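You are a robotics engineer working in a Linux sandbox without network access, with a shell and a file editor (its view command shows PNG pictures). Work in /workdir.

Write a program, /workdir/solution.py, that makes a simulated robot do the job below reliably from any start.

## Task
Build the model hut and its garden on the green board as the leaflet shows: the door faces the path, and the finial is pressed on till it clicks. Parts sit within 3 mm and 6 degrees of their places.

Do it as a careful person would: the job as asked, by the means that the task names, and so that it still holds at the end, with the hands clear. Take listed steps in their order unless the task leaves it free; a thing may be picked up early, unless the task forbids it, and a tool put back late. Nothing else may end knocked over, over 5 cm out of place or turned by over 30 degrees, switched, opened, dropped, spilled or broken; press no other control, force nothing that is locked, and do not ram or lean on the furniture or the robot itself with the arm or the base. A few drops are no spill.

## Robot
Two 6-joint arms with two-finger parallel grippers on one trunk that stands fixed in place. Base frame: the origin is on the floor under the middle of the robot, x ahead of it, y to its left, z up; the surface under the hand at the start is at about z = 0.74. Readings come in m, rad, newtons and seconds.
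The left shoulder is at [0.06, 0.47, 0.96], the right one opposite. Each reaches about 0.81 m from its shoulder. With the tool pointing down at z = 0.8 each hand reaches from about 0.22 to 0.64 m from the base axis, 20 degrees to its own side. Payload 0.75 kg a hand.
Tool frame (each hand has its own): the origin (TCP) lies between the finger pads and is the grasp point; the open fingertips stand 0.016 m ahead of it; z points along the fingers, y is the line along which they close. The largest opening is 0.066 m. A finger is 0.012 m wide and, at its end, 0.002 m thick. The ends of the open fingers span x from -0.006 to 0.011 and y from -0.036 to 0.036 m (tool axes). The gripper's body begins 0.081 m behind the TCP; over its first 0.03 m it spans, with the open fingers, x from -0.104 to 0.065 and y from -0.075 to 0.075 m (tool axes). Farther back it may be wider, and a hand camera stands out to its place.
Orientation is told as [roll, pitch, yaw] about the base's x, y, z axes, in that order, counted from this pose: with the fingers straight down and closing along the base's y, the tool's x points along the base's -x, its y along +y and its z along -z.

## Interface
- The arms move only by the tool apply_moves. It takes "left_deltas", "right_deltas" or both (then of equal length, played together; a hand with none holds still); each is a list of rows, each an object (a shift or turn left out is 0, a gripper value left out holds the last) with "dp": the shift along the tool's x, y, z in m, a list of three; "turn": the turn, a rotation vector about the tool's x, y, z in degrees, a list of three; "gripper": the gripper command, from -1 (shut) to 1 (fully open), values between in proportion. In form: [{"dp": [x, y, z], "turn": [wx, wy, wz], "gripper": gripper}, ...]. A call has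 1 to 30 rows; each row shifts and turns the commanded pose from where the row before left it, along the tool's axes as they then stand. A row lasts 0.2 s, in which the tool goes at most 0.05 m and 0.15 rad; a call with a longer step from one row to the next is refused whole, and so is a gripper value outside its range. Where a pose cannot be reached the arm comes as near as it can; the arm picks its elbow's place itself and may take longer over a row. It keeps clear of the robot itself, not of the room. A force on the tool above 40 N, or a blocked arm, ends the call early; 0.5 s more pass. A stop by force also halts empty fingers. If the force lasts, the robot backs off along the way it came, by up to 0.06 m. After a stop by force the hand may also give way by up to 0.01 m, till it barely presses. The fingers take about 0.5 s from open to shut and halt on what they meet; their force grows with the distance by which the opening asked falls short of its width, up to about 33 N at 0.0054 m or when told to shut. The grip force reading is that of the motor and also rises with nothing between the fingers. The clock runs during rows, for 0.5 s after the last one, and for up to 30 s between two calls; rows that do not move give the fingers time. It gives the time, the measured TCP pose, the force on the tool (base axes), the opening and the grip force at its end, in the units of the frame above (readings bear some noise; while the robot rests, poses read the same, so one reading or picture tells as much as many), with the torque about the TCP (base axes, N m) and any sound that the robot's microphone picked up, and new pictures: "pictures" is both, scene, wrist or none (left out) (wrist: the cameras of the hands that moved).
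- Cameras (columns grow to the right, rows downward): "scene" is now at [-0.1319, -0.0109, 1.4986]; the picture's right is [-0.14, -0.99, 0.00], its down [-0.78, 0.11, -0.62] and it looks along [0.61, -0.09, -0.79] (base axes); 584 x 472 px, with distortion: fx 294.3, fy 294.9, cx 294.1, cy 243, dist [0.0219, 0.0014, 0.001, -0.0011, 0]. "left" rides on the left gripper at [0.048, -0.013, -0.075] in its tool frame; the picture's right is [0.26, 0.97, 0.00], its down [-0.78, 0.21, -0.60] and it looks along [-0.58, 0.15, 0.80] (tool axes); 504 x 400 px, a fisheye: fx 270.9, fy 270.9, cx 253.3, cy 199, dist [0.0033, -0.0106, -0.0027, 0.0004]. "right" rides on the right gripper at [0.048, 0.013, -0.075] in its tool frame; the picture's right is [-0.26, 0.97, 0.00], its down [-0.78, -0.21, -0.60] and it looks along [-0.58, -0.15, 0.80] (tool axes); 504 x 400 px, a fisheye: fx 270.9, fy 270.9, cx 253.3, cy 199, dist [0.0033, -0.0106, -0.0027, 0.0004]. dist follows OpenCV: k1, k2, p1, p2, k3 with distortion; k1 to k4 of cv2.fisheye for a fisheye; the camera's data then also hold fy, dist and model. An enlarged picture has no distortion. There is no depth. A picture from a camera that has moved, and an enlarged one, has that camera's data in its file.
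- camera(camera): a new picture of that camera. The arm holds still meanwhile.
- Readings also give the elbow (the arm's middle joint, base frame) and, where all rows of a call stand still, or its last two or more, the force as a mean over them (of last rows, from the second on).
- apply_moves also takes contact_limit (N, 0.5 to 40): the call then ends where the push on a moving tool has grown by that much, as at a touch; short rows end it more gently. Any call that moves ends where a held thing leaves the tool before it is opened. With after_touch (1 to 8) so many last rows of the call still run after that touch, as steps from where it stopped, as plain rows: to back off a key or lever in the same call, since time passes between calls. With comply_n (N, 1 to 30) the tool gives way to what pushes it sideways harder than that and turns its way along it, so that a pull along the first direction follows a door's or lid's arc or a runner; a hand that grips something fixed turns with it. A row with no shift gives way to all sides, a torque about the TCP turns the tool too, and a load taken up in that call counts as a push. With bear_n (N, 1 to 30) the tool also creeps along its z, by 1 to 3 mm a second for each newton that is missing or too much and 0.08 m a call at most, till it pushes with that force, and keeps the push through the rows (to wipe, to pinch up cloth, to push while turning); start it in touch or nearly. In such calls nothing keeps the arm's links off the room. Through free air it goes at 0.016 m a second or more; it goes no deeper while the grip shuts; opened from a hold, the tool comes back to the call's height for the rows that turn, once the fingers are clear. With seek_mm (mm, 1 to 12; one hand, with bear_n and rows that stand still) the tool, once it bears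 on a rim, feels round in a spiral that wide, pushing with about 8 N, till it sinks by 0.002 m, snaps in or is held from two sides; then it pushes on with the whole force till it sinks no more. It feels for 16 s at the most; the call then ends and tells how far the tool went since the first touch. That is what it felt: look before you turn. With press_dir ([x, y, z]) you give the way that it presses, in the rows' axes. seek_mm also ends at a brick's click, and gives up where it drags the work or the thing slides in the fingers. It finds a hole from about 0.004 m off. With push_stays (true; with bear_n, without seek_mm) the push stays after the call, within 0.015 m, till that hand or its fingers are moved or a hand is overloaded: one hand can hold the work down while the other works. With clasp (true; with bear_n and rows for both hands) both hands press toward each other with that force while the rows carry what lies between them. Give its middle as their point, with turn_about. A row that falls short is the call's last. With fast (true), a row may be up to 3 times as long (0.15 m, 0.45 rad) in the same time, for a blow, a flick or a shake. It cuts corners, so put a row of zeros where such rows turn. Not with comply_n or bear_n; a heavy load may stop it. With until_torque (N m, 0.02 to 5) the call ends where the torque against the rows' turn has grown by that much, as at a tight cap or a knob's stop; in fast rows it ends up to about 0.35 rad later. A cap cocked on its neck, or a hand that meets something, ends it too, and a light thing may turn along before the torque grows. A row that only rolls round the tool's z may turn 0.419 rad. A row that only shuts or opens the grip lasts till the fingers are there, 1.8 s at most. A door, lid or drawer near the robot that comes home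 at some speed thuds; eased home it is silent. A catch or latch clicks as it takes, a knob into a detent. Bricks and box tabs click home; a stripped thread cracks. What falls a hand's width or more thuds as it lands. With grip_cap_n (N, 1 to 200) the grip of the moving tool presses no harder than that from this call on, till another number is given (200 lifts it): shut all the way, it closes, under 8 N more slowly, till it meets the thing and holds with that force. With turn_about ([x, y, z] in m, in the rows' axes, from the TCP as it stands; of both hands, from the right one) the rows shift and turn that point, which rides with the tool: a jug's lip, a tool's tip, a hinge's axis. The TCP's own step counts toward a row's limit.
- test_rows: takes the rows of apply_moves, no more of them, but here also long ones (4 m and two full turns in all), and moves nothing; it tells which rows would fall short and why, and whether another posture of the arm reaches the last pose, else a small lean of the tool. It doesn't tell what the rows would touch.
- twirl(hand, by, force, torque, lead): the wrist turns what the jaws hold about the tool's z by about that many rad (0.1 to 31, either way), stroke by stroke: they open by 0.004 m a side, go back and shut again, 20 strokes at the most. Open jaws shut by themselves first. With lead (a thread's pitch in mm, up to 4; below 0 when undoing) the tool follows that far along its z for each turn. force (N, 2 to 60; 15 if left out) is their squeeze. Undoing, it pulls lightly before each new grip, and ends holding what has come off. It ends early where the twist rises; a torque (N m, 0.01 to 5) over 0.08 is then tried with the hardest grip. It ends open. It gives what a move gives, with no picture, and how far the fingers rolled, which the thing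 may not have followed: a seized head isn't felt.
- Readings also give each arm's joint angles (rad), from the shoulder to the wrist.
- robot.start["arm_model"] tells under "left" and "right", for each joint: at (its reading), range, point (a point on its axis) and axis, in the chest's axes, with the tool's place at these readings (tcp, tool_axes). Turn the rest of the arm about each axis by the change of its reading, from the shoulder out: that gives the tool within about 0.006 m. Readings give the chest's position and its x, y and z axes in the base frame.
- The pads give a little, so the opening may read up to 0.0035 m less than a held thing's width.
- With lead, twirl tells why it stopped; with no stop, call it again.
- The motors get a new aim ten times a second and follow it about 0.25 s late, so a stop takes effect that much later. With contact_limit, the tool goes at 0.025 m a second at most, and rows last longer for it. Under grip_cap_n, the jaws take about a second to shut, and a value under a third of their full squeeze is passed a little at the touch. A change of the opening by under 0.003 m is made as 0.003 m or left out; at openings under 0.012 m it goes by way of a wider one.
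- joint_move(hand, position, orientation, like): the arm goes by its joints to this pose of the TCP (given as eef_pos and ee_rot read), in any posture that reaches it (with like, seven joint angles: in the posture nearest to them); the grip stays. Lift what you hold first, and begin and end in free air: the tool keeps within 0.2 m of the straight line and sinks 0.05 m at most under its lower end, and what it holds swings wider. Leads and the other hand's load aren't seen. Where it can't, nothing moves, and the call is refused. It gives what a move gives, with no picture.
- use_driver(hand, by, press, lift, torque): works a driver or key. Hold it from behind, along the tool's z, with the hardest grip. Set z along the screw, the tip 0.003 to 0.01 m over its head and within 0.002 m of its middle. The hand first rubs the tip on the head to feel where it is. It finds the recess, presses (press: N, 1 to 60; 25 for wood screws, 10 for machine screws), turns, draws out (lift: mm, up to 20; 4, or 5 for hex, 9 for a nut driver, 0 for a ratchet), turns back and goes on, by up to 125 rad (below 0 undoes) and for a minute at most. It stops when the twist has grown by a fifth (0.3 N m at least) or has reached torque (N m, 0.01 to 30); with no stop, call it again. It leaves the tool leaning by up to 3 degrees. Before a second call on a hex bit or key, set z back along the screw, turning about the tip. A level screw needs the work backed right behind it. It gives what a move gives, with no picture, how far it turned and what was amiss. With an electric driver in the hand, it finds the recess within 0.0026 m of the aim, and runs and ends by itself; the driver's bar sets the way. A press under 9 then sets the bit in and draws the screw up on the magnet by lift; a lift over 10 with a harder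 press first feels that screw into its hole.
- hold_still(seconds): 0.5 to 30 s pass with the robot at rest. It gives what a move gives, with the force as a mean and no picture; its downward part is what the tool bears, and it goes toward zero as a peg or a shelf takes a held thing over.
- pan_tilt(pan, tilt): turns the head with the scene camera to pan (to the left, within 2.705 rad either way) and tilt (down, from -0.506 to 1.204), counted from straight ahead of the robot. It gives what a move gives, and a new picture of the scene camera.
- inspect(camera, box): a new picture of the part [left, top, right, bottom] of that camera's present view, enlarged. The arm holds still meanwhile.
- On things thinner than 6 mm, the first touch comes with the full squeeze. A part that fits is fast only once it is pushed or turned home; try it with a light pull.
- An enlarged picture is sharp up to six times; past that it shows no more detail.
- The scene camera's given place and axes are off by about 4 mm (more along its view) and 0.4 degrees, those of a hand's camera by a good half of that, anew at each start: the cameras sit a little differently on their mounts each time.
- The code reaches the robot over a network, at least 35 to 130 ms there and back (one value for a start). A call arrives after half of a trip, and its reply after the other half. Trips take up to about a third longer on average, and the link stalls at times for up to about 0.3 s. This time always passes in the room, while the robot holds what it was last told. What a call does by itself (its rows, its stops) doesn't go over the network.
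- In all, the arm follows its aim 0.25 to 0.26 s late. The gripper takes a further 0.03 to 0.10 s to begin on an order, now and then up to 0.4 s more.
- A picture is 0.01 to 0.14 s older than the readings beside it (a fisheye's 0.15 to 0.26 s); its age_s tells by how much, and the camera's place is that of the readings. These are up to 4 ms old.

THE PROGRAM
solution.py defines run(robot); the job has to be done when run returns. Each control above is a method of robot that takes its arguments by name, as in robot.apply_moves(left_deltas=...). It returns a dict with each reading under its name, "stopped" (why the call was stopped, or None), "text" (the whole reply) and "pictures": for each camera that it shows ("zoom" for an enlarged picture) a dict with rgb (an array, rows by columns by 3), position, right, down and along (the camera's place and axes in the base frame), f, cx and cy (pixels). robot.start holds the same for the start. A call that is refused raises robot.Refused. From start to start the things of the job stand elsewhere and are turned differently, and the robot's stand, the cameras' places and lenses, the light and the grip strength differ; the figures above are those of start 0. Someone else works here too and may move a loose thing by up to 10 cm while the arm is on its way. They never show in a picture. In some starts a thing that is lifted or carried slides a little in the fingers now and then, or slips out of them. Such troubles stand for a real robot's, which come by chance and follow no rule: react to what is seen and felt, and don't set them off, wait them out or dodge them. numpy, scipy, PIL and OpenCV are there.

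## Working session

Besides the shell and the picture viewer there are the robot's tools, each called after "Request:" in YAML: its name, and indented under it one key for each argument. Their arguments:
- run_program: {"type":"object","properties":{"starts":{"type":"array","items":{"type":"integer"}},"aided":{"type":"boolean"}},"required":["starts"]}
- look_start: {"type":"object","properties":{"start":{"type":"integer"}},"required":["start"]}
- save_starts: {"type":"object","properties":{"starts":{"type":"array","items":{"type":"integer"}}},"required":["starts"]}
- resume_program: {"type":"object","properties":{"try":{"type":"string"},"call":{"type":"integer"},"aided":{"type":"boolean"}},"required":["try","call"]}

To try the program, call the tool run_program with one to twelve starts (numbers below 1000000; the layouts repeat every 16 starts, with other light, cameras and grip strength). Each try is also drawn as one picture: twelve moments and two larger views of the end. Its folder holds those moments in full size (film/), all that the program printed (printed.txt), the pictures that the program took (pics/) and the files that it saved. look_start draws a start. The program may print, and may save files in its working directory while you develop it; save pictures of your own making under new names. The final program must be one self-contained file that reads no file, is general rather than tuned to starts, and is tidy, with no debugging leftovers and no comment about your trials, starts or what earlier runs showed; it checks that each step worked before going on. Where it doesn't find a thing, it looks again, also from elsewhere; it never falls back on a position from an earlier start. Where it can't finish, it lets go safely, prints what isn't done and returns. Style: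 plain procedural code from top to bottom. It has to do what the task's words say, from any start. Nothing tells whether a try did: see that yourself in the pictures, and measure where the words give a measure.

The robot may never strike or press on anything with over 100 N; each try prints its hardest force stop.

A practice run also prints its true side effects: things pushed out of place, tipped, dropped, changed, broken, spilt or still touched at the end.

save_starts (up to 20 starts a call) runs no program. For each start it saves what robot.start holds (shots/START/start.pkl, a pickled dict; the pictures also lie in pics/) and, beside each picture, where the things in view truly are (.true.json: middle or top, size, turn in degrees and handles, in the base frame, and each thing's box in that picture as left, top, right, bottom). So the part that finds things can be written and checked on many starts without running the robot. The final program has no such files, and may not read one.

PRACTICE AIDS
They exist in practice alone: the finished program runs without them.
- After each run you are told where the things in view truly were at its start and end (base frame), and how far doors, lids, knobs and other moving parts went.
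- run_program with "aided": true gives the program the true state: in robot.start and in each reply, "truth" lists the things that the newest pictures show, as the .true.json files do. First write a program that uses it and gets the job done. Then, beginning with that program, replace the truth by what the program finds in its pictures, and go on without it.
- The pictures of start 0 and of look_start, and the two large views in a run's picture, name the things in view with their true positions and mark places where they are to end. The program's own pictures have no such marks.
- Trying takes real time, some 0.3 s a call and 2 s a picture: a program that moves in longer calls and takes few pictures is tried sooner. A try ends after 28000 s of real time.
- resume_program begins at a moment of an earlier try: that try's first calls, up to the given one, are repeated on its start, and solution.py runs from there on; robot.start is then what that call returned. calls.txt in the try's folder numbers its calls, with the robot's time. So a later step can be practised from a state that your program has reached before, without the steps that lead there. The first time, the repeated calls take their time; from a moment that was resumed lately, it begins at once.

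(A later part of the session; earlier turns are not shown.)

Request:
run_program:
  starts: [3023,3018,3016,3015,3039,3034,3010,3012,3014,3017,3019,3020]

```text
start 3023: the program ran to its end; ended at 2305 s after 1557 calls; force stops 0; side effects: none; picture: runs/046_start3023/film.png
truly, at the start (base frame, m): green garden board middle [0.521, 0.099, 0.75], turned 11.0 degrees; grooved corner post middle [0.62, 0.495, 0.784], turned -90.0 degrees; grooved corner post middle [0.62, 0.435, 0.784], turned -90.0 degrees; grooved corner post middle [0.62, 0.375, 0.784], turned -90.0 degrees; grooved corner post middle [0.62, 0.315, 0.784], turned -90.0 degrees; plain wall panel middle [0.555, 0.35, 0.779], turned -90.0 degrees; window wall panel middle [0.49, 0.46, 0.779], turned -90.0 degrees; window wall panel middle [0.555, 0.46, 0.779], turned -90.0 degrees; door wall panel middle [0.49, 0.35, 0.779], turned -90.0 degrees; large roof tier middle [0.595, -0.156, 0.765], turned -93.0 degrees; medium roof tier middle [0.431, -0.141, 0.761], turned -93.0 degrees; small roof tier middle [0.39, -0.275, 0.763], turned -93.0 degrees; tree trunk middle [0.632, -0.298, 0.791], turned -93.0 degrees; wide tree crown middle [0.499, -0.291, 0.756], turned -93.0 degrees; small tree crown middle [0.575, -0.295, 0.758], turned -93.0 degrees; rain barrel middle [0.37, 0.46, 0.765], turned -90.0 degrees
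truly, at the end (base frame, m): green garden board middle [0.5, 0.091, 0.75], turned -11.0 degrees; grooved corner post middle [0.427, 0.097, 0.79], turned 78.0 degrees; grooved corner post middle [0.442, 0.172, 0.79], turned 79.0 degrees; grooved corner post middle [0.501, 0.082, 0.79], turned 78.0 degrees; window wall panel middle [0.434, 0.134, 0.795], turned -101.0 degrees; door wall panel middle [0.463, 0.091, 0.795], turned -11.0 degrees; large roof tier middle [0.473, 0.128, 0.843], turned -117.0 degrees; medium roof tier middle [0.472, 0.128, 0.867], turned -177.0 degrees; small roof tier middle [0.472, 0.127, 0.889], turned -161.0 degrees; tree trunk middle [0.599, 0.124, 0.797], turned 81.0 degrees; wide tree crown middle [0.599, 0.124, 0.817], turned 35.0 degrees; small tree crown middle [0.599, 0.124, 0.843], turned 65.0 degrees; rain barrel middle [0.56, 0.056, 0.771], turned -174.0 degrees; picket fence middle [0.394, 0.032, 0.771], turned 169.0 degrees; picket fence middle [0.508, 0.008, 0.771], turned -11.0 degrees; picket fence middle [0.574, -0.006, 0.771], turned -11.0 degrees
The hut and its garden are built.

start 3018: the program ran to its end; ended at 2085 s after 1465 calls; force stops 0; side effects: none; picture: runs/046_start3018/film.png
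truly, at the start (base frame, m): green garden board middle [0.484, 0.0, 0.75], turned 26.0 degrees; grooved corner post middle [0.57, 0.395, 0.784], turned -90.0 degrees; grooved corner post middle [0.57, 0.335, 0.784], turned -90.0 degrees; grooved corner post middle [0.57, 0.275, 0.784], turned -90.0 degrees; grooved corner post middle [0.57, 0.215, 0.784], turned -90.0 degrees; plain wall panel middle [0.505, 0.25, 0.779], turned -90.0 degrees; window wall panel middle [0.44, 0.36, 0.779], turned -90.0 degrees; window wall panel middle [0.505, 0.36, 0.779], turned -90.0 degrees; door wall panel middle [0.44, 0.25, 0.779], turned -90.0 degrees; large roof tier middle [0.533, -0.247, 0.765], turned -87.0 degrees; medium roof tier middle [0.368, -0.25, 0.761], turned -87.0 degrees; small roof tier middle [0.341, -0.387, 0.763], turned -87.0 degrees; tree trunk middle [0.584, -0.385, 0.791], turned -87.0 degrees; wide tree crown middle [0.452, -0.392, 0.756], turned -87.0 degrees; small tree crown middle [0.527, -0.388, 0.758], turned -87.0 degrees; rain barrel middle [0.32, 0.36, 0.765], turned -90.0 degrees
truly, at the end (base frame, m): green garden board middle [0.457, 0.008, 0.75], turned 6.0 degrees; grooved corner post middle [0.385, -0.007, 0.79], turned -84.0 degrees; grooved corner post middle [0.378, 0.068, 0.79], turned -84.0 degrees; grooved corner post middle [0.461, 0.0, 0.79], turned -84.0 degrees; window wall panel middle [0.382, 0.03, 0.795], turned -84.0 degrees; door wall panel middle [0.424, -0.004, 0.795], turned 6.0 degrees; large roof tier middle [0.42, 0.035, 0.843], turned -130.0 degrees; medium roof tier middle [0.42, 0.035, 0.867], turned -160.0 degrees; small roof tier middle [0.42, 0.035, 0.889], turned 156.0 degrees; tree trunk middle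 [0.541, 0.069, 0.797], turned -25.0 degrees; wide tree crown middle [0.541, 0.068, 0.817], turned 156.0 degrees; small tree crown middle [0.541, 0.068, 0.843], turned -100.0 degrees; rain barrel middle [0.525, -0.007, 0.771], turned -98.0 degrees; picket fence middle [0.374, -0.081, 0.771], turned 6.0 degrees; picket fence middle [0.49, -0.069, 0.771], turned -174.0 degrees; picket fence middle [0.557, -0.062, 0.771], turned 6.0 degrees
The hut and its garden are built.

start 3016: the program ran to its end; ended at 2028 s after 1417 calls; force stops 0; side effects: none; picture: runs/046_start3016/film.png
truly, at the start (base frame, m): green garden board middle [0.446, 0.059, 0.75], turned -2.0 degrees; grooved corner post middle [0.573, 0.445, 0.784], turned -91.0 degrees; grooved corner post middle [0.572, 0.385, 0.784], turned -91.0 degrees; grooved corner post middle [0.572, 0.326, 0.784], turned -91.0 degrees; grooved corner post middle [0.571, 0.266, 0.784], turned -91.0 degrees; plain wall panel middle [0.506, 0.301, 0.779], turned -91.0 degrees; window wall panel middle [0.443, 0.412, 0.779], turned -91.0 degrees; window wall panel middle [0.508, 0.411, 0.779], turned -91.0 degrees; door wall panel middle [0.441, 0.302, 0.779], turned -91.0 degrees; large roof tier middle [0.555, -0.2, 0.765], turned -101.0 degrees; medium roof tier middle [0.394, -0.163, 0.761], turned -101.0 degrees; small roof tier middle [0.335, -0.29, 0.763], turned -101.0 degrees; tree trunk middle [0.572, -0.347, 0.791], turned -101.0 degrees; wide tree crown middle [0.441, -0.321, 0.756], turned -101.0 degrees; small tree crown middle [0.516, -0.335, 0.758], turned -101.0 degrees; rain barrel middle [0.323, 0.414, 0.765], turned -91.0 degrees
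truly, at the end (base frame, m): green garden board middle [0.419, 0.063, 0.75], turned -9.0 degrees; grooved corner post middle [0.346, 0.066, 0.79], turned 171.0 degrees; grooved corner post middle [0.358, 0.142, 0.79], turned 81.0 degrees; grooved corner post middle [0.421, 0.054, 0.79], turned -99.0 degrees; window wall panel middle [0.352, 0.103, 0.795], turned -99.0 degrees; door wall panel middle [0.384, 0.06, 0.795], turned -9.0 degrees; large roof tier middle [0.39, 0.098, 0.843], turned -145.0 degrees; medium roof tier middle [0.39, 0.098, 0.867], turned 155.0 degrees; small roof tier middle [0.39, 0.098, 0.889], turned -160.0 degrees; tree trunk middle [0.517, 0.1, 0.797], turned -99.0 degrees; wide tree crown middle [0.517, 0.099, 0.817], turned 21.0 degrees; small tree crown middle [0.517, 0.1, 0.843], turned -159.0 degrees; rain barrel middle [0.481, 0.031, 0.771], turned -83.0 degrees; picket fence middle [0.315, -0.001, 0.771], turned 171.0 degrees; picket fence middle [0.432, -0.02, 0.771], turned 171.0 degrees; picket fence middle [0.498, -0.031, 0.771], turned -9.0 degrees
The hut and its garden are built.

start 3015: the program ran to its end; ended at 1788 s after 1287 calls; force stops 0; side effects: none; picture: runs/046_start3015/film.png
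truly, at the start (base frame, m): green garden board middle [0.507, 0.002, 0.75], turned -89.0 degrees; grooved corner post middle [0.62, 0.395, 0.784], turned -90.0 degrees; grooved corner post middle [0.62, 0.335, 0.784], turned -90.0 degrees; grooved corner post middle [0.62, 0.275, 0.784], turned -90.0 degrees; grooved corner post middle [0.62, 0.215, 0.784], turned -90.0 degrees; plain wall panel middle [0.555, 0.25, 0.779], turned -90.0 degrees; window wall panel middle [0.49, 0.36, 0.779], turned -90.0 degrees; window wall panel middle [0.555, 0.36, 0.779], turned -90.0 degrees; door wall panel middle [0.49, 0.25, 0.779], turned -90.0 degrees; large roof tier middle [0.596, -0.268, 0.765], turned -97.0 degrees; medium roof tier middle [0.433, -0.244, 0.761], turned -97.0 degrees; small roof tier middle [0.385, -0.376, 0.763], turned -97.0 degrees; tree trunk middle [0.625, -0.412, 0.791], turned -97.0 degrees; wide tree crown middle [0.493, -0.398, 0.756], turned -97.0 degrees; small tree crown middle [0.568, -0.406, 0.758], turned -97.0 degrees; rain barrel middle [0.37, 0.36, 0.765], turned -90.0 degrees
truly, at the end (base frame, m): green garden board middle [0.48, 0.011, 0.75], turned -85.0 degrees; grooved corner post middle [0.466, 0.083, 0.79], turned -85.0 degrees; grooved corner post middle [0.542, 0.09, 0.79], turned -85.0 degrees; grooved corner post middle [0.472, 0.007, 0.79], turned -175.0 degrees; grooved corner post middle [0.548, 0.013, 0.79], turned -85.0 degrees; window wall panel middle [0.51, 0.01, 0.795], turned 5.0 degrees; door wall panel middle [0.469, 0.044, 0.795], turned -85.0 degrees; large roof tier middle [0.508, 0.049, 0.843], turned -130.0 degrees; medium roof tier middle [0.507, 0.049, 0.867], turned -175.0 degrees; small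 roof tier middle [0.507, 0.048, 0.889], turned 171.0 degrees; tree trunk middle [0.539, -0.074, 0.797], turned -85.0 degrees; wide tree crown middle [0.539, -0.074, 0.817], turned -176.0 degrees; small tree crown middle [0.539, -0.075, 0.843], turned 154.0 degrees; rain barrel middle [0.464, -0.057, 0.771], turned 50.0 degrees; picket fence middle [0.393, 0.096, 0.771], turned -85.0 degrees; picket fence middle [0.403, -0.02, 0.771], turned 95.0 degrees
The hut and its garden are built.

start 3039: the program ran to its end; ended at 2146 s after 1469 calls; force stops 0; side effects: none; picture: runs/046_start3039/film.png
truly, at the start (base frame, m): green garden board middle [0.521, 0.098, 0.75], turned 11.0 degrees; grooved corner post middle [0.62, 0.495, 0.784], turned -90.0 degrees; grooved corner post middle [0.62, 0.435, 0.784], turned -90.0 degrees; grooved corner post middle [0.62, 0.375, 0.784], turned -90.0 degrees; grooved corner post middle [0.62, 0.315, 0.784], turned -90.0 degrees; plain wall panel middle [0.555, 0.35, 0.779], turned -90.0 degrees; window wall panel middle [0.49, 0.46, 0.779], turned -90.0 degrees; window wall panel middle [0.555, 0.46, 0.779], turned -90.0 degrees; door wall panel middle [0.49, 0.35, 0.779], turned -90.0 degrees; large roof tier middle [0.595, -0.156, 0.765], turned -93.0 degrees; medium roof tier middle [0.431, -0.141, 0.761], turned -93.0 degrees; small roof tier middle [0.39, -0.275, 0.763], turned -93.0 degrees; tree trunk middle [0.632, -0.298, 0.791], turned -93.0 degrees; wide tree crown middle [0.499, -0.292, 0.756], turned -93.0 degrees; small tree crown middle [0.575, -0.295, 0.758], turned -93.0 degrees; rain barrel middle [0.37, 0.46, 0.765], turned -90.0 degrees
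truly, at the end (base frame, m): green garden board middle [0.503, 0.092, 0.75], turned -12.0 degrees; grooved corner post middle [0.429, 0.099, 0.79], turned 78.0 degrees; grooved corner post middle [0.445, 0.174, 0.79], turned 78.0 degrees; grooved corner post middle [0.503, 0.084, 0.79], turned 78.0 degrees; window wall panel middle [0.436, 0.136, 0.795], turned -102.0 degrees; door wall panel middle [0.466, 0.091, 0.795], turned -12.0 degrees; large roof tier middle [0.475, 0.13, 0.843], turned -116.0 degrees; medium roof tier middle [0.475, 0.129, 0.867], turned -176.0 degrees; small roof tier middle [0.475, 0.129, 0.889], turned -162.0 degrees; tree trunk middle [0.601, 0.125, 0.797], turned 89.0 degrees; wide tree crown middle [0.601, 0.125, 0.817], turned 50.0 degrees; small tree crown middle [0.601, 0.125, 0.843], turned -137.0 degrees; rain barrel middle [0.562, 0.057, 0.771], turned 166.0 degrees; picket fence middle [0.396, 0.033, 0.771], turned 168.0 degrees; picket fence middle [0.51, 0.009, 0.771], turned -12.0 degrees; picket fence middle [0.576, -0.005, 0.771], turned -12.0 degrees
The hut and its garden are built.

start 3034: the program ran to its end; ended at 2176 s after 1496 calls; force stops 0; side effects: none; picture: runs/046_start3034/film.png
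truly, at the start (base frame, m): green garden board middle [0.484, 0.0, 0.75], turned 26.0 degrees; grooved corner post middle [0.57, 0.395, 0.784], turned -90.0 degrees; grooved corner post middle [0.57, 0.335, 0.784], turned -90.0 degrees; grooved corner post middle [0.57, 0.275, 0.784], turned -90.0 degrees; grooved corner post middle [0.57, 0.215, 0.784], turned -90.0 degrees; plain wall panel middle [0.505, 0.25, 0.779], turned -90.0 degrees; window wall panel middle [0.44, 0.36, 0.779], turned -90.0 degrees; window wall panel middle [0.505, 0.36, 0.779], turned -90.0 degrees; door wall panel middle [0.44, 0.25, 0.779], turned -90.0 degrees; large roof tier middle [0.533, -0.247, 0.765], turned -87.0 degrees; medium roof tier middle [0.368, -0.25, 0.761], turned -87.0 degrees; small roof tier middle [0.341, -0.387, 0.763], turned -87.0 degrees; tree trunk middle [0.585, -0.385, 0.791], turned -87.0 degrees; wide tree crown middle [0.452, -0.392, 0.756], turned -87.0 degrees; small tree crown middle [0.528, -0.387, 0.758], turned -87.0 degrees; rain barrel middle [0.32, 0.36, 0.765], turned -90.0 degrees
truly, at the end (base frame, m): green garden board middle [0.455, 0.008, 0.75], turned 4.0 degrees; grooved corner post middle [0.383, -0.006, 0.79], turned -86.0 degrees; grooved corner post middle [0.377, 0.071, 0.79], turned -85.0 degrees; grooved corner post middle [0.459, 0.0, 0.79], turned -86.0 degrees; window wall panel middle [0.381, 0.031, 0.795], turned -86.0 degrees; door wall panel middle [0.422, -0.003, 0.795], turned 5.0 degrees; large roof tier middle [0.418, 0.036, 0.843], turned -131.0 degrees; medium roof tier middle [0.418, 0.036, 0.867], turned -172.0 degrees; small roof tier middle [0.417, 0.036, 0.889], turned 155.0 degrees; tree trunk middle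 [0.541, 0.067, 0.797], turned -26.0 degrees; wide tree crown middle [0.54, 0.068, 0.817], turned 139.0 degrees; small tree crown middle [0.541, 0.067, 0.843], turned 169.0 degrees; rain barrel middle [0.523, -0.008, 0.771], turned -56.0 degrees; picket fence middle [0.37, -0.078, 0.771], turned 5.0 degrees; picket fence middle [0.486, -0.07, 0.771], turned -176.0 degrees; picket fence middle [0.553, -0.064, 0.771], turned 4.0 degrees
The hut and its garden are built.

start 3010: the program ran to its end; ended at 1705 s after 1219 calls; force stops 0; side effects: none; picture: runs/046_start3010/film.png
truly, at the start (base frame, m): green garden board middle [0.43, 0.054, 0.75], turned -85.0 degrees; grooved corner post middle [0.52, 0.445, 0.784], turned -90.0 degrees; grooved corner post middle [0.52, 0.385, 0.784], turned -90.0 degrees; grooved corner post middle [0.52, 0.325, 0.784], turned -90.0 degrees; grooved corner post middle [0.52, 0.265, 0.784], turned -90.0 degrees; plain wall panel middle [0.455, 0.3, 0.779], turned -90.0 degrees; window wall panel middle [0.39, 0.41, 0.779], turned -90.0 degrees; window wall panel middle [0.455, 0.41, 0.779], turned -90.0 degrees; door wall panel middle [0.39, 0.3, 0.779], turned -90.0 degrees; large roof tier middle [0.508, -0.203, 0.765], turned -94.0 degrees; medium roof tier middle [0.343, -0.188, 0.761], turned -94.0 degrees; small roof tier middle [0.302, -0.322, 0.763], turned -94.0 degrees; tree trunk middle [0.544, -0.346, 0.791], turned -94.0 degrees; wide tree crown middle [0.411, -0.339, 0.756], turned -94.0 degrees; small tree crown middle [0.487, -0.342, 0.758], turned -94.0 degrees; rain barrel middle [0.27, 0.41, 0.765], turned -90.0 degrees
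truly, at the end (base frame, m): green garden board middle [0.43, 0.054, 0.75], turned -85.0 degrees; grooved corner post middle [0.416, 0.127, 0.79], turned -175.0 degrees; grooved corner post middle [0.422, 0.05, 0.79], turned -85.0 degrees; grooved corner post middle [0.498, 0.056, 0.79], turned 95.0 degrees; window wall panel middle [0.46, 0.054, 0.795], turned 5.0 degrees; door wall panel middle [0.419, 0.088, 0.795], turned -85.0 degrees; large roof tier middle [0.457, 0.092, 0.843], turned -130.0 degrees; medium roof tier middle [0.457, 0.092, 0.867], turned 170.0 degrees; small roof tier middle [0.456, 0.091, 0.889], turned -175.0 degrees; tree trunk middle [0.489, -0.031, 0.797], turned -99.0 degrees; wide tree crown middle [0.489, -0.031, 0.817], turned -176.0 degrees; small tree crown middle [0.489, -0.031, 0.843], turned 155.0 degrees; rain barrel middle [0.413, -0.013, 0.771], turned 79.0 degrees; picket fence middle [0.342, 0.14, 0.771], turned 95.0 degrees; picket fence middle [0.352, 0.022, 0.771], turned 95.0 degrees; picket fence middle [0.357, -0.044, 0.771], turned -85.0 degrees
The hut and its garden are built.

start 3012: the program ran to its end; ended at 1645 s after 1241 calls; force stops 0; side effects: none; picture: runs/046_start3012/film.png
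truly, at the start (base frame, m): green garden board middle [0.426, 0.034, 0.75], turned -85.0 degrees; grooved corner post middle [0.52, 0.445, 0.784], turned -90.0 degrees; grooved corner post middle [0.52, 0.385, 0.784], turned -90.0 degrees; grooved corner post middle [0.52, 0.325, 0.784], turned -90.0 degrees; grooved corner post middle [0.52, 0.265, 0.784], turned -90.0 degrees; plain wall panel middle [0.455, 0.3, 0.779], turned -90.0 degrees; window wall panel middle [0.39, 0.41, 0.779], turned -90.0 degrees; window wall panel middle [0.455, 0.41, 0.779], turned -90.0 degrees; door wall panel middle [0.39, 0.3, 0.779], turned -90.0 degrees; large roof tier middle [0.498, -0.203, 0.765], turned -91.0 degrees; medium roof tier middle [0.333, -0.196, 0.761], turned -91.0 degrees; small roof tier middle [0.299, -0.332, 0.763], turned -91.0 degrees; tree trunk middle [0.542, -0.343, 0.791], turned -91.0 degrees; wide tree crown middle [0.409, -0.343, 0.756], turned -91.0 degrees; small tree crown middle [0.485, -0.343, 0.758], turned -91.0 degrees; rain barrel middle [0.27, 0.41, 0.765], turned -90.0 degrees
truly, at the end (base frame, m): green garden board middle [0.426, 0.034, 0.75], turned -85.0 degrees; grooved corner post middle [0.411, 0.106, 0.79], turned -176.0 degrees; grooved corner post middle [0.418, 0.03, 0.79], turned -85.0 degrees; grooved corner post middle [0.493, 0.036, 0.79], turned 95.0 degrees; window wall panel middle [0.456, 0.033, 0.795], turned 4.0 degrees; door wall panel middle [0.415, 0.068, 0.795], turned -85.0 degrees; large roof tier middle [0.454, 0.072, 0.843], turned -175.0 degrees; medium roof tier middle [0.453, 0.071, 0.867], turned 155.0 degrees; small roof tier middle [0.452, 0.071, 0.889], turned -160.0 degrees; tree trunk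 middle [0.485, -0.052, 0.797], turned -101.0 degrees; wide tree crown middle [0.484, -0.052, 0.817], turned -161.0 degrees; small tree crown middle [0.485, -0.052, 0.843], turned 155.0 degrees; rain barrel middle [0.409, -0.034, 0.771], turned 49.0 degrees; picket fence middle [0.339, 0.119, 0.771], turned -85.0 degrees; picket fence middle [0.348, 0.003, 0.771], turned 95.0 degrees; picket fence middle [0.354, -0.065, 0.771], turned -85.0 degrees
The hut and its garden are built.

start 3014: the program ran to its end; ended at 1698 s after 1254 calls; force stops 0; side effects: none; picture: runs/046_start3014/film.png
truly, at the start (base frame, m): green garden board middle [0.447, 0.038, 0.75], turned -175.0 degrees; grooved corner post middle [0.62, 0.395, 0.784], turned -90.0 degrees; grooved corner post middle [0.62, 0.335, 0.784], turned -90.0 degrees; grooved corner post middle [0.62, 0.275, 0.784], turned -90.0 degrees; grooved corner post middle [0.62, 0.215, 0.784], turned -90.0 degrees; plain wall panel middle [0.555, 0.25, 0.779], turned -90.0 degrees; window wall panel middle [0.49, 0.36, 0.779], turned -90.0 degrees; window wall panel middle [0.555, 0.36, 0.779], turned -90.0 degrees; door wall panel middle [0.49, 0.25, 0.779], turned -90.0 degrees; large roof tier middle [0.597, -0.267, 0.765], turned -96.0 degrees; medium roof tier middle [0.433, -0.246, 0.761], turned -96.0 degrees; small roof tier middle [0.387, -0.378, 0.763], turned -96.0 degrees; tree trunk middle [0.628, -0.411, 0.791], turned -96.0 degrees; wide tree crown middle [0.495, -0.399, 0.756], turned -96.0 degrees; small tree crown middle [0.571, -0.406, 0.758], turned -96.0 degrees; rain barrel middle [0.37, 0.36, 0.765], turned -90.0 degrees
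truly, at the end (base frame, m): green garden board middle [0.447, 0.038, 0.75], turned -175.0 degrees; grooved corner post middle [0.525, -0.024, 0.79], turned 93.0 degrees; grooved corner post middle [0.443, 0.046, 0.79], turned -85.0 degrees; grooved corner post middle [0.449, -0.03, 0.79], turned -175.0 degrees; plain wall panel middle [0.488, -0.027, 0.795], turned -175.0 degrees; window wall panel middle [0.446, 0.007, 0.795], turned -85.0 degrees; door wall panel middle [0.481, 0.048, 0.795], turned -175.0 degrees; large roof tier middle [0.485, 0.012, 0.843], turned -161.0 degrees; medium roof tier middle [0.485, 0.011, 0.867], turned -175.0 degrees; small roof tier middle [0.484, 0.011, 0.889], turned -175.0 degrees; tree trunk middle [0.362, -0.021, 0.797], turned -85.0 degrees; wide tree crown middle [0.361, -0.021, 0.817], turned 125.0 degrees; small tree crown middle [0.361, -0.022, 0.843], turned -71.0 degrees; rain barrel middle [0.38, 0.054, 0.771], turned 5.0 degrees; picket fence middle [0.533, 0.125, 0.771], turned 5.0 degrees; picket fence middle [0.416, 0.115, 0.771], turned 5.0 degrees
The hut and its garden are built.

start 3017: the program ran to its end; ended at 1823 s after 1338 calls; force stops 0; side effects: none; picture: runs/046_start3017/film.png
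truly, at the start (base frame, m): green garden board middle [0.423, -0.109, 0.75], turned -15.0 degrees; grooved corner post middle [0.52, 0.295, 0.784], turned -90.0 degrees; grooved corner post middle [0.52, 0.235, 0.784], turned -90.0 degrees; grooved corner post middle [0.52, 0.175, 0.784], turned -90.0 degrees; grooved corner post middle [0.52, 0.115, 0.784], turned -90.0 degrees; plain wall panel middle [0.455, 0.15, 0.779], turned -90.0 degrees; window wall panel middle [0.39, 0.26, 0.779], turned -90.0 degrees; window wall panel middle [0.455, 0.26, 0.779], turned -90.0 degrees; door wall panel middle [0.39, 0.15, 0.779], turned -90.0 degrees; large roof tier middle [0.479, -0.353, 0.765], turned -80.0 degrees; medium roof tier middle [0.316, -0.377, 0.761], turned -80.0 degrees; small roof tier middle [0.307, -0.516, 0.763], turned -80.0 degrees; tree trunk middle [0.548, -0.482, 0.791], turned -80.0 degrees; wide tree crown middle [0.417, -0.507, 0.756], turned -80.0 degrees; small tree crown middle [0.492, -0.492, 0.758], turned -80.0 degrees; rain barrel middle [0.27, 0.26, 0.765], turned -90.0 degrees
truly, at the end (base frame, m): green garden board middle [0.423, -0.109, 0.75], turned -15.0 degrees; grooved corner post middle [0.351, -0.098, 0.79], turned -15.0 degrees; grooved corner post middle [0.371, -0.024, 0.79], turned -15.0 degrees; grooved corner post middle [0.424, -0.118, 0.79], turned -105.0 degrees; window wall panel middle [0.36, -0.062, 0.795], turned -106.0 degrees; door wall panel middle [0.388, -0.108, 0.795], turned -15.0 degrees; large roof tier middle [0.398, -0.072, 0.843], turned -90.0 degrees; medium roof tier middle [0.398, -0.072, 0.867], turned -31.0 degrees; small roof tier middle [0.398, -0.072, 0.889], turned 135.0 degrees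; tree trunk middle [0.524, -0.082, 0.797], turned -90.0 degrees; wide tree crown middle [0.523, -0.082, 0.817], turned -89.0 degrees; small tree crown middle [0.524, -0.082, 0.843], turned 0.0 degrees; rain barrel middle [0.481, -0.147, 0.771], turned -162.0 degrees; picket fence middle [0.313, -0.163, 0.771], turned 165.0 degrees; picket fence middle [0.426, -0.193, 0.771], turned 165.0 degrees; picket fence middle [0.492, -0.21, 0.771], turned -15.0 degrees
The hut and its garden are built.

start 3019: the program ran to its end; ended at 1499 s after 1105 calls; force stops 0; side effects: none; picture: runs/046_start3019/film.png
truly, at the start (base frame, m): green garden board middle [0.412, 0.04, 0.75], turned 161.0 degrees; grooved corner post middle [0.52, 0.445, 0.784], turned -90.0 degrees; grooved corner post middle [0.52, 0.385, 0.784], turned -90.0 degrees; grooved corner post middle [0.52, 0.325, 0.784], turned -90.0 degrees; grooved corner post middle [0.52, 0.265, 0.784], turned -90.0 degrees; plain wall panel middle [0.455, 0.3, 0.779], turned -90.0 degrees; window wall panel middle [0.39, 0.41, 0.779], turned -90.0 degrees; window wall panel middle [0.455, 0.41, 0.779], turned -90.0 degrees; door wall panel middle [0.39, 0.3, 0.779], turned -90.0 degrees; large roof tier middle [0.49, -0.212, 0.765], turned -86.0 degrees; medium roof tier middle [0.325, -0.22, 0.761], turned -86.0 degrees; small roof tier middle [0.303, -0.358, 0.763], turned -86.0 degrees; tree trunk middle [0.546, -0.349, 0.791], turned -86.0 degrees; wide tree crown middle [0.413, -0.36, 0.756], turned -86.0 degrees; small tree crown middle [0.489, -0.353, 0.758], turned -86.0 degrees; rain barrel middle [0.27, 0.41, 0.765], turned -90.0 degrees
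truly, at the end (base frame, m): green garden board middle [0.412, 0.04, 0.75], turned 161.0 degrees; grooved corner post middle [0.46, -0.048, 0.79], turned -19.0 degrees; grooved corner post middle [0.412, 0.048, 0.79], turned 72.0 degrees; grooved corner post middle [0.388, -0.024, 0.79], turned -18.0 degrees; plain wall panel middle [0.424, -0.036, 0.795], turned -18.0 degrees; window wall panel middle [0.4, 0.012, 0.795], turned -109.0 degrees; door wall panel middle [0.447, 0.036, 0.795], turned 161.0 degrees; large roof tier middle [0.436, 0.0, 0.843], turned -154.0 degrees; medium roof tier middle [0.436, 0.0, 0.867], turned 131.0 degrees; small roof tier middle [0.436, 0.0, 0.889], turned -154.0 degrees; tree trunk middle [0.31, 0.019, 0.797], turned 165.0 degrees; wide tree crown middle [0.31, 0.019, 0.817], turned 116.0 degrees; small tree crown middle [0.31, 0.019, 0.843], turned -94.0 degrees; rain barrel middle [0.356, 0.081, 0.771], turned -48.0 degrees; picket fence middle [0.525, 0.086, 0.771], turned -19.0 degrees; picket fence middle [0.414, 0.123, 0.771], turned -19.0 degrees
The hut and its garden are built.

start 3020: the program ran to its end; ended at 1719 s after 1228 calls; force stops 0; side effects: none; picture: runs/046_start3020/film.png
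truly, at the start (base frame, m): green garden board middle [0.511, 0.103, 0.75], turned -83.0 degrees; grooved corner post middle [0.57, 0.495, 0.784], turned -90.0 degrees; grooved corner post middle [0.57, 0.435, 0.784], turned -90.0 degrees; grooved corner post middle [0.57, 0.375, 0.784], turned -90.0 degrees; grooved corner post middle [0.57, 0.315, 0.784], turned -90.0 degrees; plain wall panel middle [0.505, 0.35, 0.779], turned -90.0 degrees; window wall panel middle [0.44, 0.46, 0.779], turned -90.0 degrees; window wall panel middle [0.505, 0.46, 0.779], turned -90.0 degrees; door wall panel middle [0.44, 0.35, 0.779], turned -90.0 degrees; large roof tier middle [0.528, -0.147, 0.765], turned -89.0 degrees; medium roof tier middle [0.363, -0.145, 0.761], turned -89.0 degrees; small roof tier middle [0.332, -0.282, 0.763], turned -89.0 degrees; tree trunk middle [0.576, -0.286, 0.791], turned -89.0 degrees; wide tree crown middle [0.443, -0.289, 0.756], turned -89.0 degrees; small tree crown middle [0.519, -0.287, 0.758], turned -89.0 degrees; rain barrel middle [0.32, 0.46, 0.765], turned -90.0 degrees
truly, at the end (base frame, m): green garden board middle [0.511, 0.103, 0.75], turned -83.0 degrees; grooved corner post middle [0.493, 0.174, 0.79], turned -172.0 degrees; grooved corner post middle [0.503, 0.099, 0.79], turned -83.0 degrees; grooved corner post middle [0.578, 0.109, 0.79], turned 7.0 degrees; window wall panel middle [0.54, 0.104, 0.795], turned 7.0 degrees; door wall panel middle [0.499, 0.136, 0.795], turned -83.0 degrees; large roof tier middle [0.536, 0.142, 0.843], turned 112.0 degrees; medium roof tier middle [0.536, 0.142, 0.867], turned -128.0 degrees; small roof tier middle [0.536, 0.142, 0.889], turned 98.0 degrees; tree trunk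 middle [0.574, 0.021, 0.797], turned -143.0 degrees; wide tree crown middle [0.573, 0.021, 0.817], turned -143.0 degrees; small tree crown middle [0.574, 0.02, 0.843], turned -127.0 degrees; rain barrel middle [0.498, 0.035, 0.771], turned 53.0 degrees; picket fence middle [0.42, 0.184, 0.771], turned -82.0 degrees; picket fence middle [0.435, 0.068, 0.771], turned 97.0 degrees; picket fence middle [0.443, 0.001, 0.771], turned -82.0 degrees
The hut and its garden are built.
```

```bash
cd /workdir; python3 dev/s.py 046 | cut -c1-230; for f in runs/046_*/log.txt; do awk -v f=$f '/< press/{s=s" P:"$7"/"$10} /< look_over/&&lo{s=s" L:"$7; lo=0} /> look_over finial/{lo=1} /> centre_roofs/{c=1;g=0} c&&/> grasp/{g++} /< centre_roofs/{c=0; if(g){s=s" C"g":"$7"/"$10}} END{print f, s}' $f; done | sed 's/runs.//; s/.log.txt//'; rm -rf runs/046_*/pics; df -h /workdir | tail -1; du -sh runs | tail -1
```

```text
3010 po po po po do wi wi pl la me sm fiP tr wi3 sm fe2 fe fe ba fi0 | t1705  OK
3012 po po po po do wi wi pl la me sm fiP fi0 fi0 tr wi sm fe fe fe ba fi0 | t1645  OK
3014 po pov po po po do wi wi plv pl la me sm fiP fi0 tr wi sm fe fe fe ba | t1698  OK
    goal left[471.2 -0.3 739.8][-0.0 0.0 -89.3]
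    slide  [481.6 9.9 740.0][0.0 0.0 -87.3]
3015 bo0 po po po po do wi wi pl la me sm fiP fi0 tr wi sm fe fe fe bav ba fi0 | t1788  OK
    66 c350 L window wall/-36: s2 F77 True [0.2 -0.0 0.5]
    goal left[410.0 59.7 739.8][0.0 -0.0 -13.6]
    slide  [416.7 66.3 740.0][0.0 0.0 -12.3]
3016 bo0 po po po po do wi wi pl la me sm fiP trv tr wiv wi smv sm fe fev fe fev fe bav ba | t2028  OK
3017 po po pov po po do wiv wi wi pl la me sm fiP tr wi sm fev fe fev fe fe bav ba | t1823  OK
    goal left[450.9 -2.9 739.8][0.0 -0.0 1.6]
    slide  [457.0 3.3 740.0][0.0 0.0 2.2]
3018 bo0 po po po po do wi wi pl la me sm fiP trv tr wiv wi smv sm fev fe fev fe2 fev fe bav ba | t2085  OK
3019 po po po po do wi wi pl la me sm fiP tr wi sm fe fe fe ba | t1499  OK
3020 po po po po do wi wi pl lav la me smv sm fiP tr wi sm fe fe fe ba | t1718  OK
    goal left[443.0 105.0 739.9][-0.0 0.0 -12.2]
    slide  [440.1 106.5 740.0][0.0 0.0 -12.4]
    goal left[508.0 105.5 739.9][-0.1 0.1 -11.1]
    slide  [506.4 104.1 740.0][0.0 0.0 -11.2]
3023 bo0 po2 po po po do do wi wi pl la me sm fiP trv tr wiv wi smv sm fe fev fe fe bav ba0 ba fi0 | t2305  OK
    57 c288 L door wall/-12: s4 False [3.3 -0.6 2.0] F78 <81 seek True door wall[402.0 106.3 759.9][-0.8 1.4 -12.7]> {!FAIL}
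    271 c1413 R barrel/-42: F274 GRASPFAIL w41.8 <278 seek True barrel[427.5 -28.2 740.0][-0.0 0.0 0.0]> {!FAIL}
    goal left[450.6 -2.7 739.8][-0.0 -0.1 1.7]
    slide  [455.9 3.2 740.0][0.0 0.0 1.8]
3034 bo0 po po po po do wi wi pl la me0 me sm fiP trv tr wiv wi smv sm fev fe fev fe fev fe bav ba | t2176  OK
    108 c574 R medium roof/-18: F112 GRASPFAIL w43.8 <116 seek True medium roof[455.7 -248.8 744.0][0.0 -0.0 -0.3]> {!FAIL}
    goal left[445.3 103.3 739.9][-0.0 0.0 -12.3]
    slide  [443.6 106.0 740.0][0.0 0.0 -12.5]
    goal left[510.3 104.2 739.9][-0.1 0.1 -11.1]
    slide  [507.9 102.0 740.0][0.0 0.0 -11.4]
3039 bo0 po po po po do wi wi pl la me sm fiP fi0 trv tr wiv wi smv sm fe fev fe fe bav ba | t2146  OK
046_start3010  P:1.2/0.9 L:[1.6 C1:1.1/0.3
046_start3012  P:1.9/1.0 C2:1.4/0.5 L:[1.3 C1:1.3/0.6
046_start3014  P:1.3/1.7 C1:1.0/0.3 L:[0.4
046_start3015  P:2.4/1.5 C1:1.2/0.2 L:[0.8 C1:0.8/0.5
046_start3016  P:0.2/0.5 L:[0.7
046_start3017  P:1.1/0.8 L:[0.9
046_start3018  P:0.8/0.2 L:[0.3
046_start3019  P:0.8/0.2 L:[0.4
046_start3020  P:0.5/0.6 L:[0.6
046_start3023  P:1.0/0.9 L:[0.4 C1:1.1/0.5
046_start3034  P:0.4/0.9 L:[0.7
046_start3039  P:1.5/0.5 C1:1.1/0.3 L:[0.4
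/dev/vda        252G   60G   22G  74% /
59G	runs
```

```bash
cd /workdir; awk '$1>=57 && $1<=92' runs/046_start3023/log.txt | grep -v "  cr " | cut -c1-215 | head -90
```

```text
57 c288 t501 fit ['l', 'l', 's'] True 0.7s post 0.97/134 [0.1 -0.1 -0.1][0.1 0.0 -0.0] board 0.94/868 [0.0 0.0 -0.0][-0.0 0.0 -0.0] |
57 c288 t501 < place True [0.1 -0.1 0.1]
57 c288 t501 DUMP door wall
57 c288 t501 > grasp left door wall tilt -12
58 c294 t515 fit ['l', 'l', 's'] True 0.8s door wall 0.78/174 [-0.0 -0.0 0.0][-0.0 -0.0 -0.0] |
58 c294 t515 > line_up [-1.0 -0.2 44.3][-0.3 0.1 -0.1]
58 c295 t519 < line_up True [-0.6 1.1 13.0][0.0 -0.0 0.5]
59 c298 t519 fit ['l', 'l', 's'] True 0.5s door wall 0.74/182 [0.0 0.0 -0.0][-0.0 -0.0 0.0] |
60 c298 t519 fit ['l', 'l', 's'] True 0.5s door wall 0.62/181 [0.9 -1.8 0.5][-1.6 -0.7 0.3] |
61 c298 t519 fit ['l', 'l', 's'] True 0.6s door wall 0.62/179 [1.2 -1.9 1.0][-1.8 -1.1 0.2] |
61 c302 t527 < grasp True w4.7 [-0.5 0.0 -0.1][0.0 0.3 -0.0]
61 c302 t527 > lift 
62 c310 t536 fit ['l', 'l', 's'] True 0.7s door wall 0.75/136 [-0.3 -0.1 -0.2][-0.1 -0.0 0.1] |
63 c310 t536 fit ['l', 'l', 's'] False 0.7s door wall 0.49/132 [0.0 0.0 0.0][0.0 0.0 0.0] |
64 c310 t536 fit ['l', 'l', 's'] True 0.7s door wall 0.67/136 [0.2 -1.1 1.2][-0.5 0.3 2.1] |
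64 c310 t536 < lift True 
64 c310 t536 > place door wall
65 c315 t550 fit ['l', 'l', 's'] True 0.8s door wall 0.95/127 [-0.2 0.3 -0.0][0.2 0.3 0.1] board 0.95/871 [0.0 -0.0 -0.0][0.0 -0.0 0.0] |
65 c315 t550 > line_up [-0.2 2.0 24.7][0.6 0.1 0.2]
65 c316 t553 < line_up True [0.1 -0.7 9.1][0.4 0.5 -0.0]
66 c319 t553 fit ['l', 'l', 's'] True 0.5s door wall 0.93/129 [0.3 -0.3 -0.2][-0.1 -0.2 -0.0] board 0.93/818 [0.0 0.0 -0.0][-0.0 0.0 0.0] |
66 c319 t553 > sink [-0.1 -0.6 9.3][0.3 0.4 -0.0]
66 c324 t562 > has_slid 
67 c327 t562 fit ['l', 'l', 's'] True 0.5s door wall 0.91/106 [0.1 -0.1 0.2][-0.0 -0.3 0.1] |
67 c327 t562 < has_slid False 
67 c328 t564 > has_slid 
68 c331 t564 fit ['l', 'l', 's'] True 0.5s door wall 0.89/99 [-0.4 -0.1 0.1][-0.0 -0.1 0.0] |
68 c331 t564 < has_slid False 
68 c333 t568 > has_slid 
69 c336 t568 fit ['l', 'l', 's'] True 0.5s door wall 0.87/91 [-0.2 -0.0 0.1][-0.0 -0.2 -0.0] |
69 c336 t568 < has_slid False 
69 c343 t580 < sink 0.0040 [0.7 -0.2 -66.0][-0.0 0.2 -0.7]
70 c346 t580 fit ['l', 'l', 's'] True 0.6s door wall 0.76/57 [0.2 -0.1 0.4][-0.0 0.1 -0.0] |
71 c352 t587 fit ['l', 'l', 's'] True 0.8s door wall 0.62/121 [-0.1 0.0 0.1][-0.2 -0.4 -0.4] board 0.90/948 [-0.0 0.0 0.0][-0.0 0.0 0.0] |
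72 c352 t587 fit ['l', 'l', 's'] True 0.8s door wall 0.67/125 [-1.0 -1.1 0.0][-1.0 -0.5 -0.7] board 0.90/945 [-0.0 0.0 0.0][-0.0 0.0 0.0] |
73 c352 t587 fit ['l', 'l', 's'] True 0.8s door wall 0.81/106 [-3.1 -1.1 -0.6][-1.1 1.6 -0.5] board 0.92/929 [-0.0 0.0 0.0][-0.0 0.0 0.0] |
73 c352 t587 < place False [3.3 -0.6 2.0]
73 c352 t587 > withdraw 
73 c355 t600 < withdraw None 
73 c355 t600 > review 
73 c355 t600 > seek board[439 108 740]
74 c356 t600 fit ['s'] True 0.3s board 0.92/452 [-0.0 -0.0 0.0][-0.0 0.0 -0.0] |
74 c356 t600 < seek True board[439.0 108.0 740.2][-0.0 0.0 -11.2]
75 c358 t600 fit ['s', 's'] True 0.3s  |
75 c358 t600 < review None ['door wall', 'window wall']
75 c358 t600 > seek door wall[400 107 760]
76 c359 t600 fit ['s'] False 0.2s door wall 0.59/41 [0.0 0.0 0.0][0.0 0.0 0.0] |
77 c361 t600 fit ['s'] False 0.2s door wall 0.40/34 [0.0 0.0 0.0][0.0 0.0 0.0] |
78 c362 t600 fit ['s'] False 0.2s door wall 0.20/30 [0.0 0.0 0.0][0.0 0.0 0.0] |
79 c363 t600 fit ['s'] False 0.2s door wall 0.37/46 [0.0 0.0 0.0][0.0 0.0 0.0] |
80 c364 t600 fit ['s'] False 0.2s door wall 0.23/49 [0.0 0.0 0.0][0.0 0.0 0.0] |
81 c366 t607 fit ['l'] True 0.2s door wall 0.71/81 [2.2 0.2 0.3][0.2 -0.5 -1.0] |
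81 c366 t607 < seek True door wall[402.0 106.3 759.9][-0.8 1.4 -12.7]
81 c366 t607 !FAIL
81 c366 t607 DUMP door wall
81 c366 t607 > grasp left door wall tilt -12
82 c371 t615 fit ['l', 'l', 's'] True 0.6s door wall 0.64/128 [-0.5 -0.3 0.1][-0.0 -0.1 0.2] |
83 c371 t615 fit ['l', 'l', 's'] True 0.6s door wall 0.68/128 [-0.6 -0.7 0.3][-0.4 -0.7 0.6] |
84 c371 t615 fit ['l', 'l', 's'] True 0.5s door wall 0.72/118 [-0.6 -0.7 0.3][-0.5 -0.7 0.8] |
84 c371 t615 > line_up [0.8 -0.3 41.1][0.2 0.0 -0.2]
84 c372 t620 < line_up True [-0.2 0.3 12.6][0.1 0.3 -0.4]
85 c375 t620 fit ['l', 'l', 's'] True 0.4s door wall 0.53/127 [-0.2 0.0 0.0][-0.0 0.0 0.0] |
86 c375 t620 fit ['l', 'l', 's'] True 0.5s door wall 0.63/126 [-0.1 -0.9 0.1][-0.9 -0.6 0.3] |
87 c375 t620 fit ['l', 'l', 's'] True 0.5s door wall 0.65/125 [0.1 -1.0 0.2][-0.9 -0.7 0.3] |
87 c379 t628 < grasp True w4.7 [1.6 0.0 -0.9][0.0 1.4 -0.0]
87 c379 t628 > lift 
88 c396 t651 fit ['l', 'l', 's'] True 0.5s door wall 0.93/119 [-0.4 0.2 0.3][0.1 0.0 0.2] |
88 c396 t651 < lift True 
88 c396 t651 > place door wall
89 c400 t654 fit ['l', 'l', 's'] True 0.7s door wall 0.88/134 [-0.1 0.0 -0.0][0.0 -0.1 0.0] board 0.93/857 [0.0 -0.0 -0.0][0.0 0.0 0.0] |
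89 c400 t654 > line_up [0.5 0.5 29.4][-0.2 -0.1 0.5]
89 c401 t657 < line_up True [0.0 1.0 10.7][0.2 -0.1 -0.3]
90 c404 t657 fit ['l', 'l', 's'] True 0.5s door wall 0.90/126 [-0.1 -0.1 0.1][-0.0 -0.0 0.0] board 0.91/828 [-0.0 0.0 -0.0][-0.0 0.0 -0.0] |
90 c404 t657 > sink [0.5 1.0 10.7][0.2 -0.1 -0.3]
90 c409 t666 > has_slid 
91 c412 t666 fit ['l', 'l', 's'] True 0.5s door wall 0.90/104 [0.3 -0.1 0.1][-0.0 -0.5 0.0] |
91 c412 t666 < has_slid False 
91 c413 t668 > has_slid 
92 c416 t668 fit ['l', 'l', 's'] True 0.5s door wall 0.90/97 [0.0 0.1 0.2][0.0 -0.2 -0.0] |
92 c416 t668 < has_slid False 
92 c418 t672 > has_slid 
```

```bash
cd /workdir; df -h . | tail -1; du -sh runs 2>/dev/null; ls runs | sed 's/_.*//' | sort | uniq -c | tail -20; ls src; wc -l src/*.py; diff -rq src /tmp/src_ctx_i
```

```text
/dev/vda        252G   60G   22G  74% /
59G	runs
      1 027
      1 028
     12 029
     12 030
     12 031
      1 032
      1 033
      1 034
      1 035
      1 036
      1 037
      1 038
     12 039
      2 040
     12 041
      8 042
      1 043
      8 044
      6 045
     12 046
a_geom.py
b_kit.py
c_arm.py
d_see.py
e_find.py
f_move.py
g_plan.py
h_handle.py
i_recover.py
j_board.py
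z_run.py
   214 src/a_geom.py
   122 src/b_kit.py
   219 src/c_arm.py
   404 src/d_see.py
   130 src/e_find.py
   207 src/f_move.py
   186 src/g_plan.py
   376 src/h_handle.py
   117 src/i_recover.py
   218 src/j_board.py
    89 src/z_run.py
  2282 total
```

```bash
cd /workdir; for p in 029 030 031 039 041 044 045; do find runs/${p}_* -type f \( -name 'f*.jpg' -o -name '*.pkl' \) -not -path '*/film/*' -delete 2>/dev/null; rm -rf runs/${p}_*/pics; done; df -h . | tail -1; cat src/[a-z]_*.py > solution.py; python3 dev/lint.py solution.py; awk 'length>120' solution.py | wc -l; python3 -m py_compile solution.py && echo ok; grep -n "open(\|pickle\|truth\|imwrite\|np.save\|import " solution.py
```

```text
/dev/vda        252G   28G   54G  35% /
unused ['run']
lines 2282 longest 120
0
ok
2:from itertools import islice, product
4:import cv2
5:import numpy as np
6:from scipy.linalg import block_diag
7:from scipy.spatial import ConvexHull
8:from scipy.spatial.transform import Rotation
```

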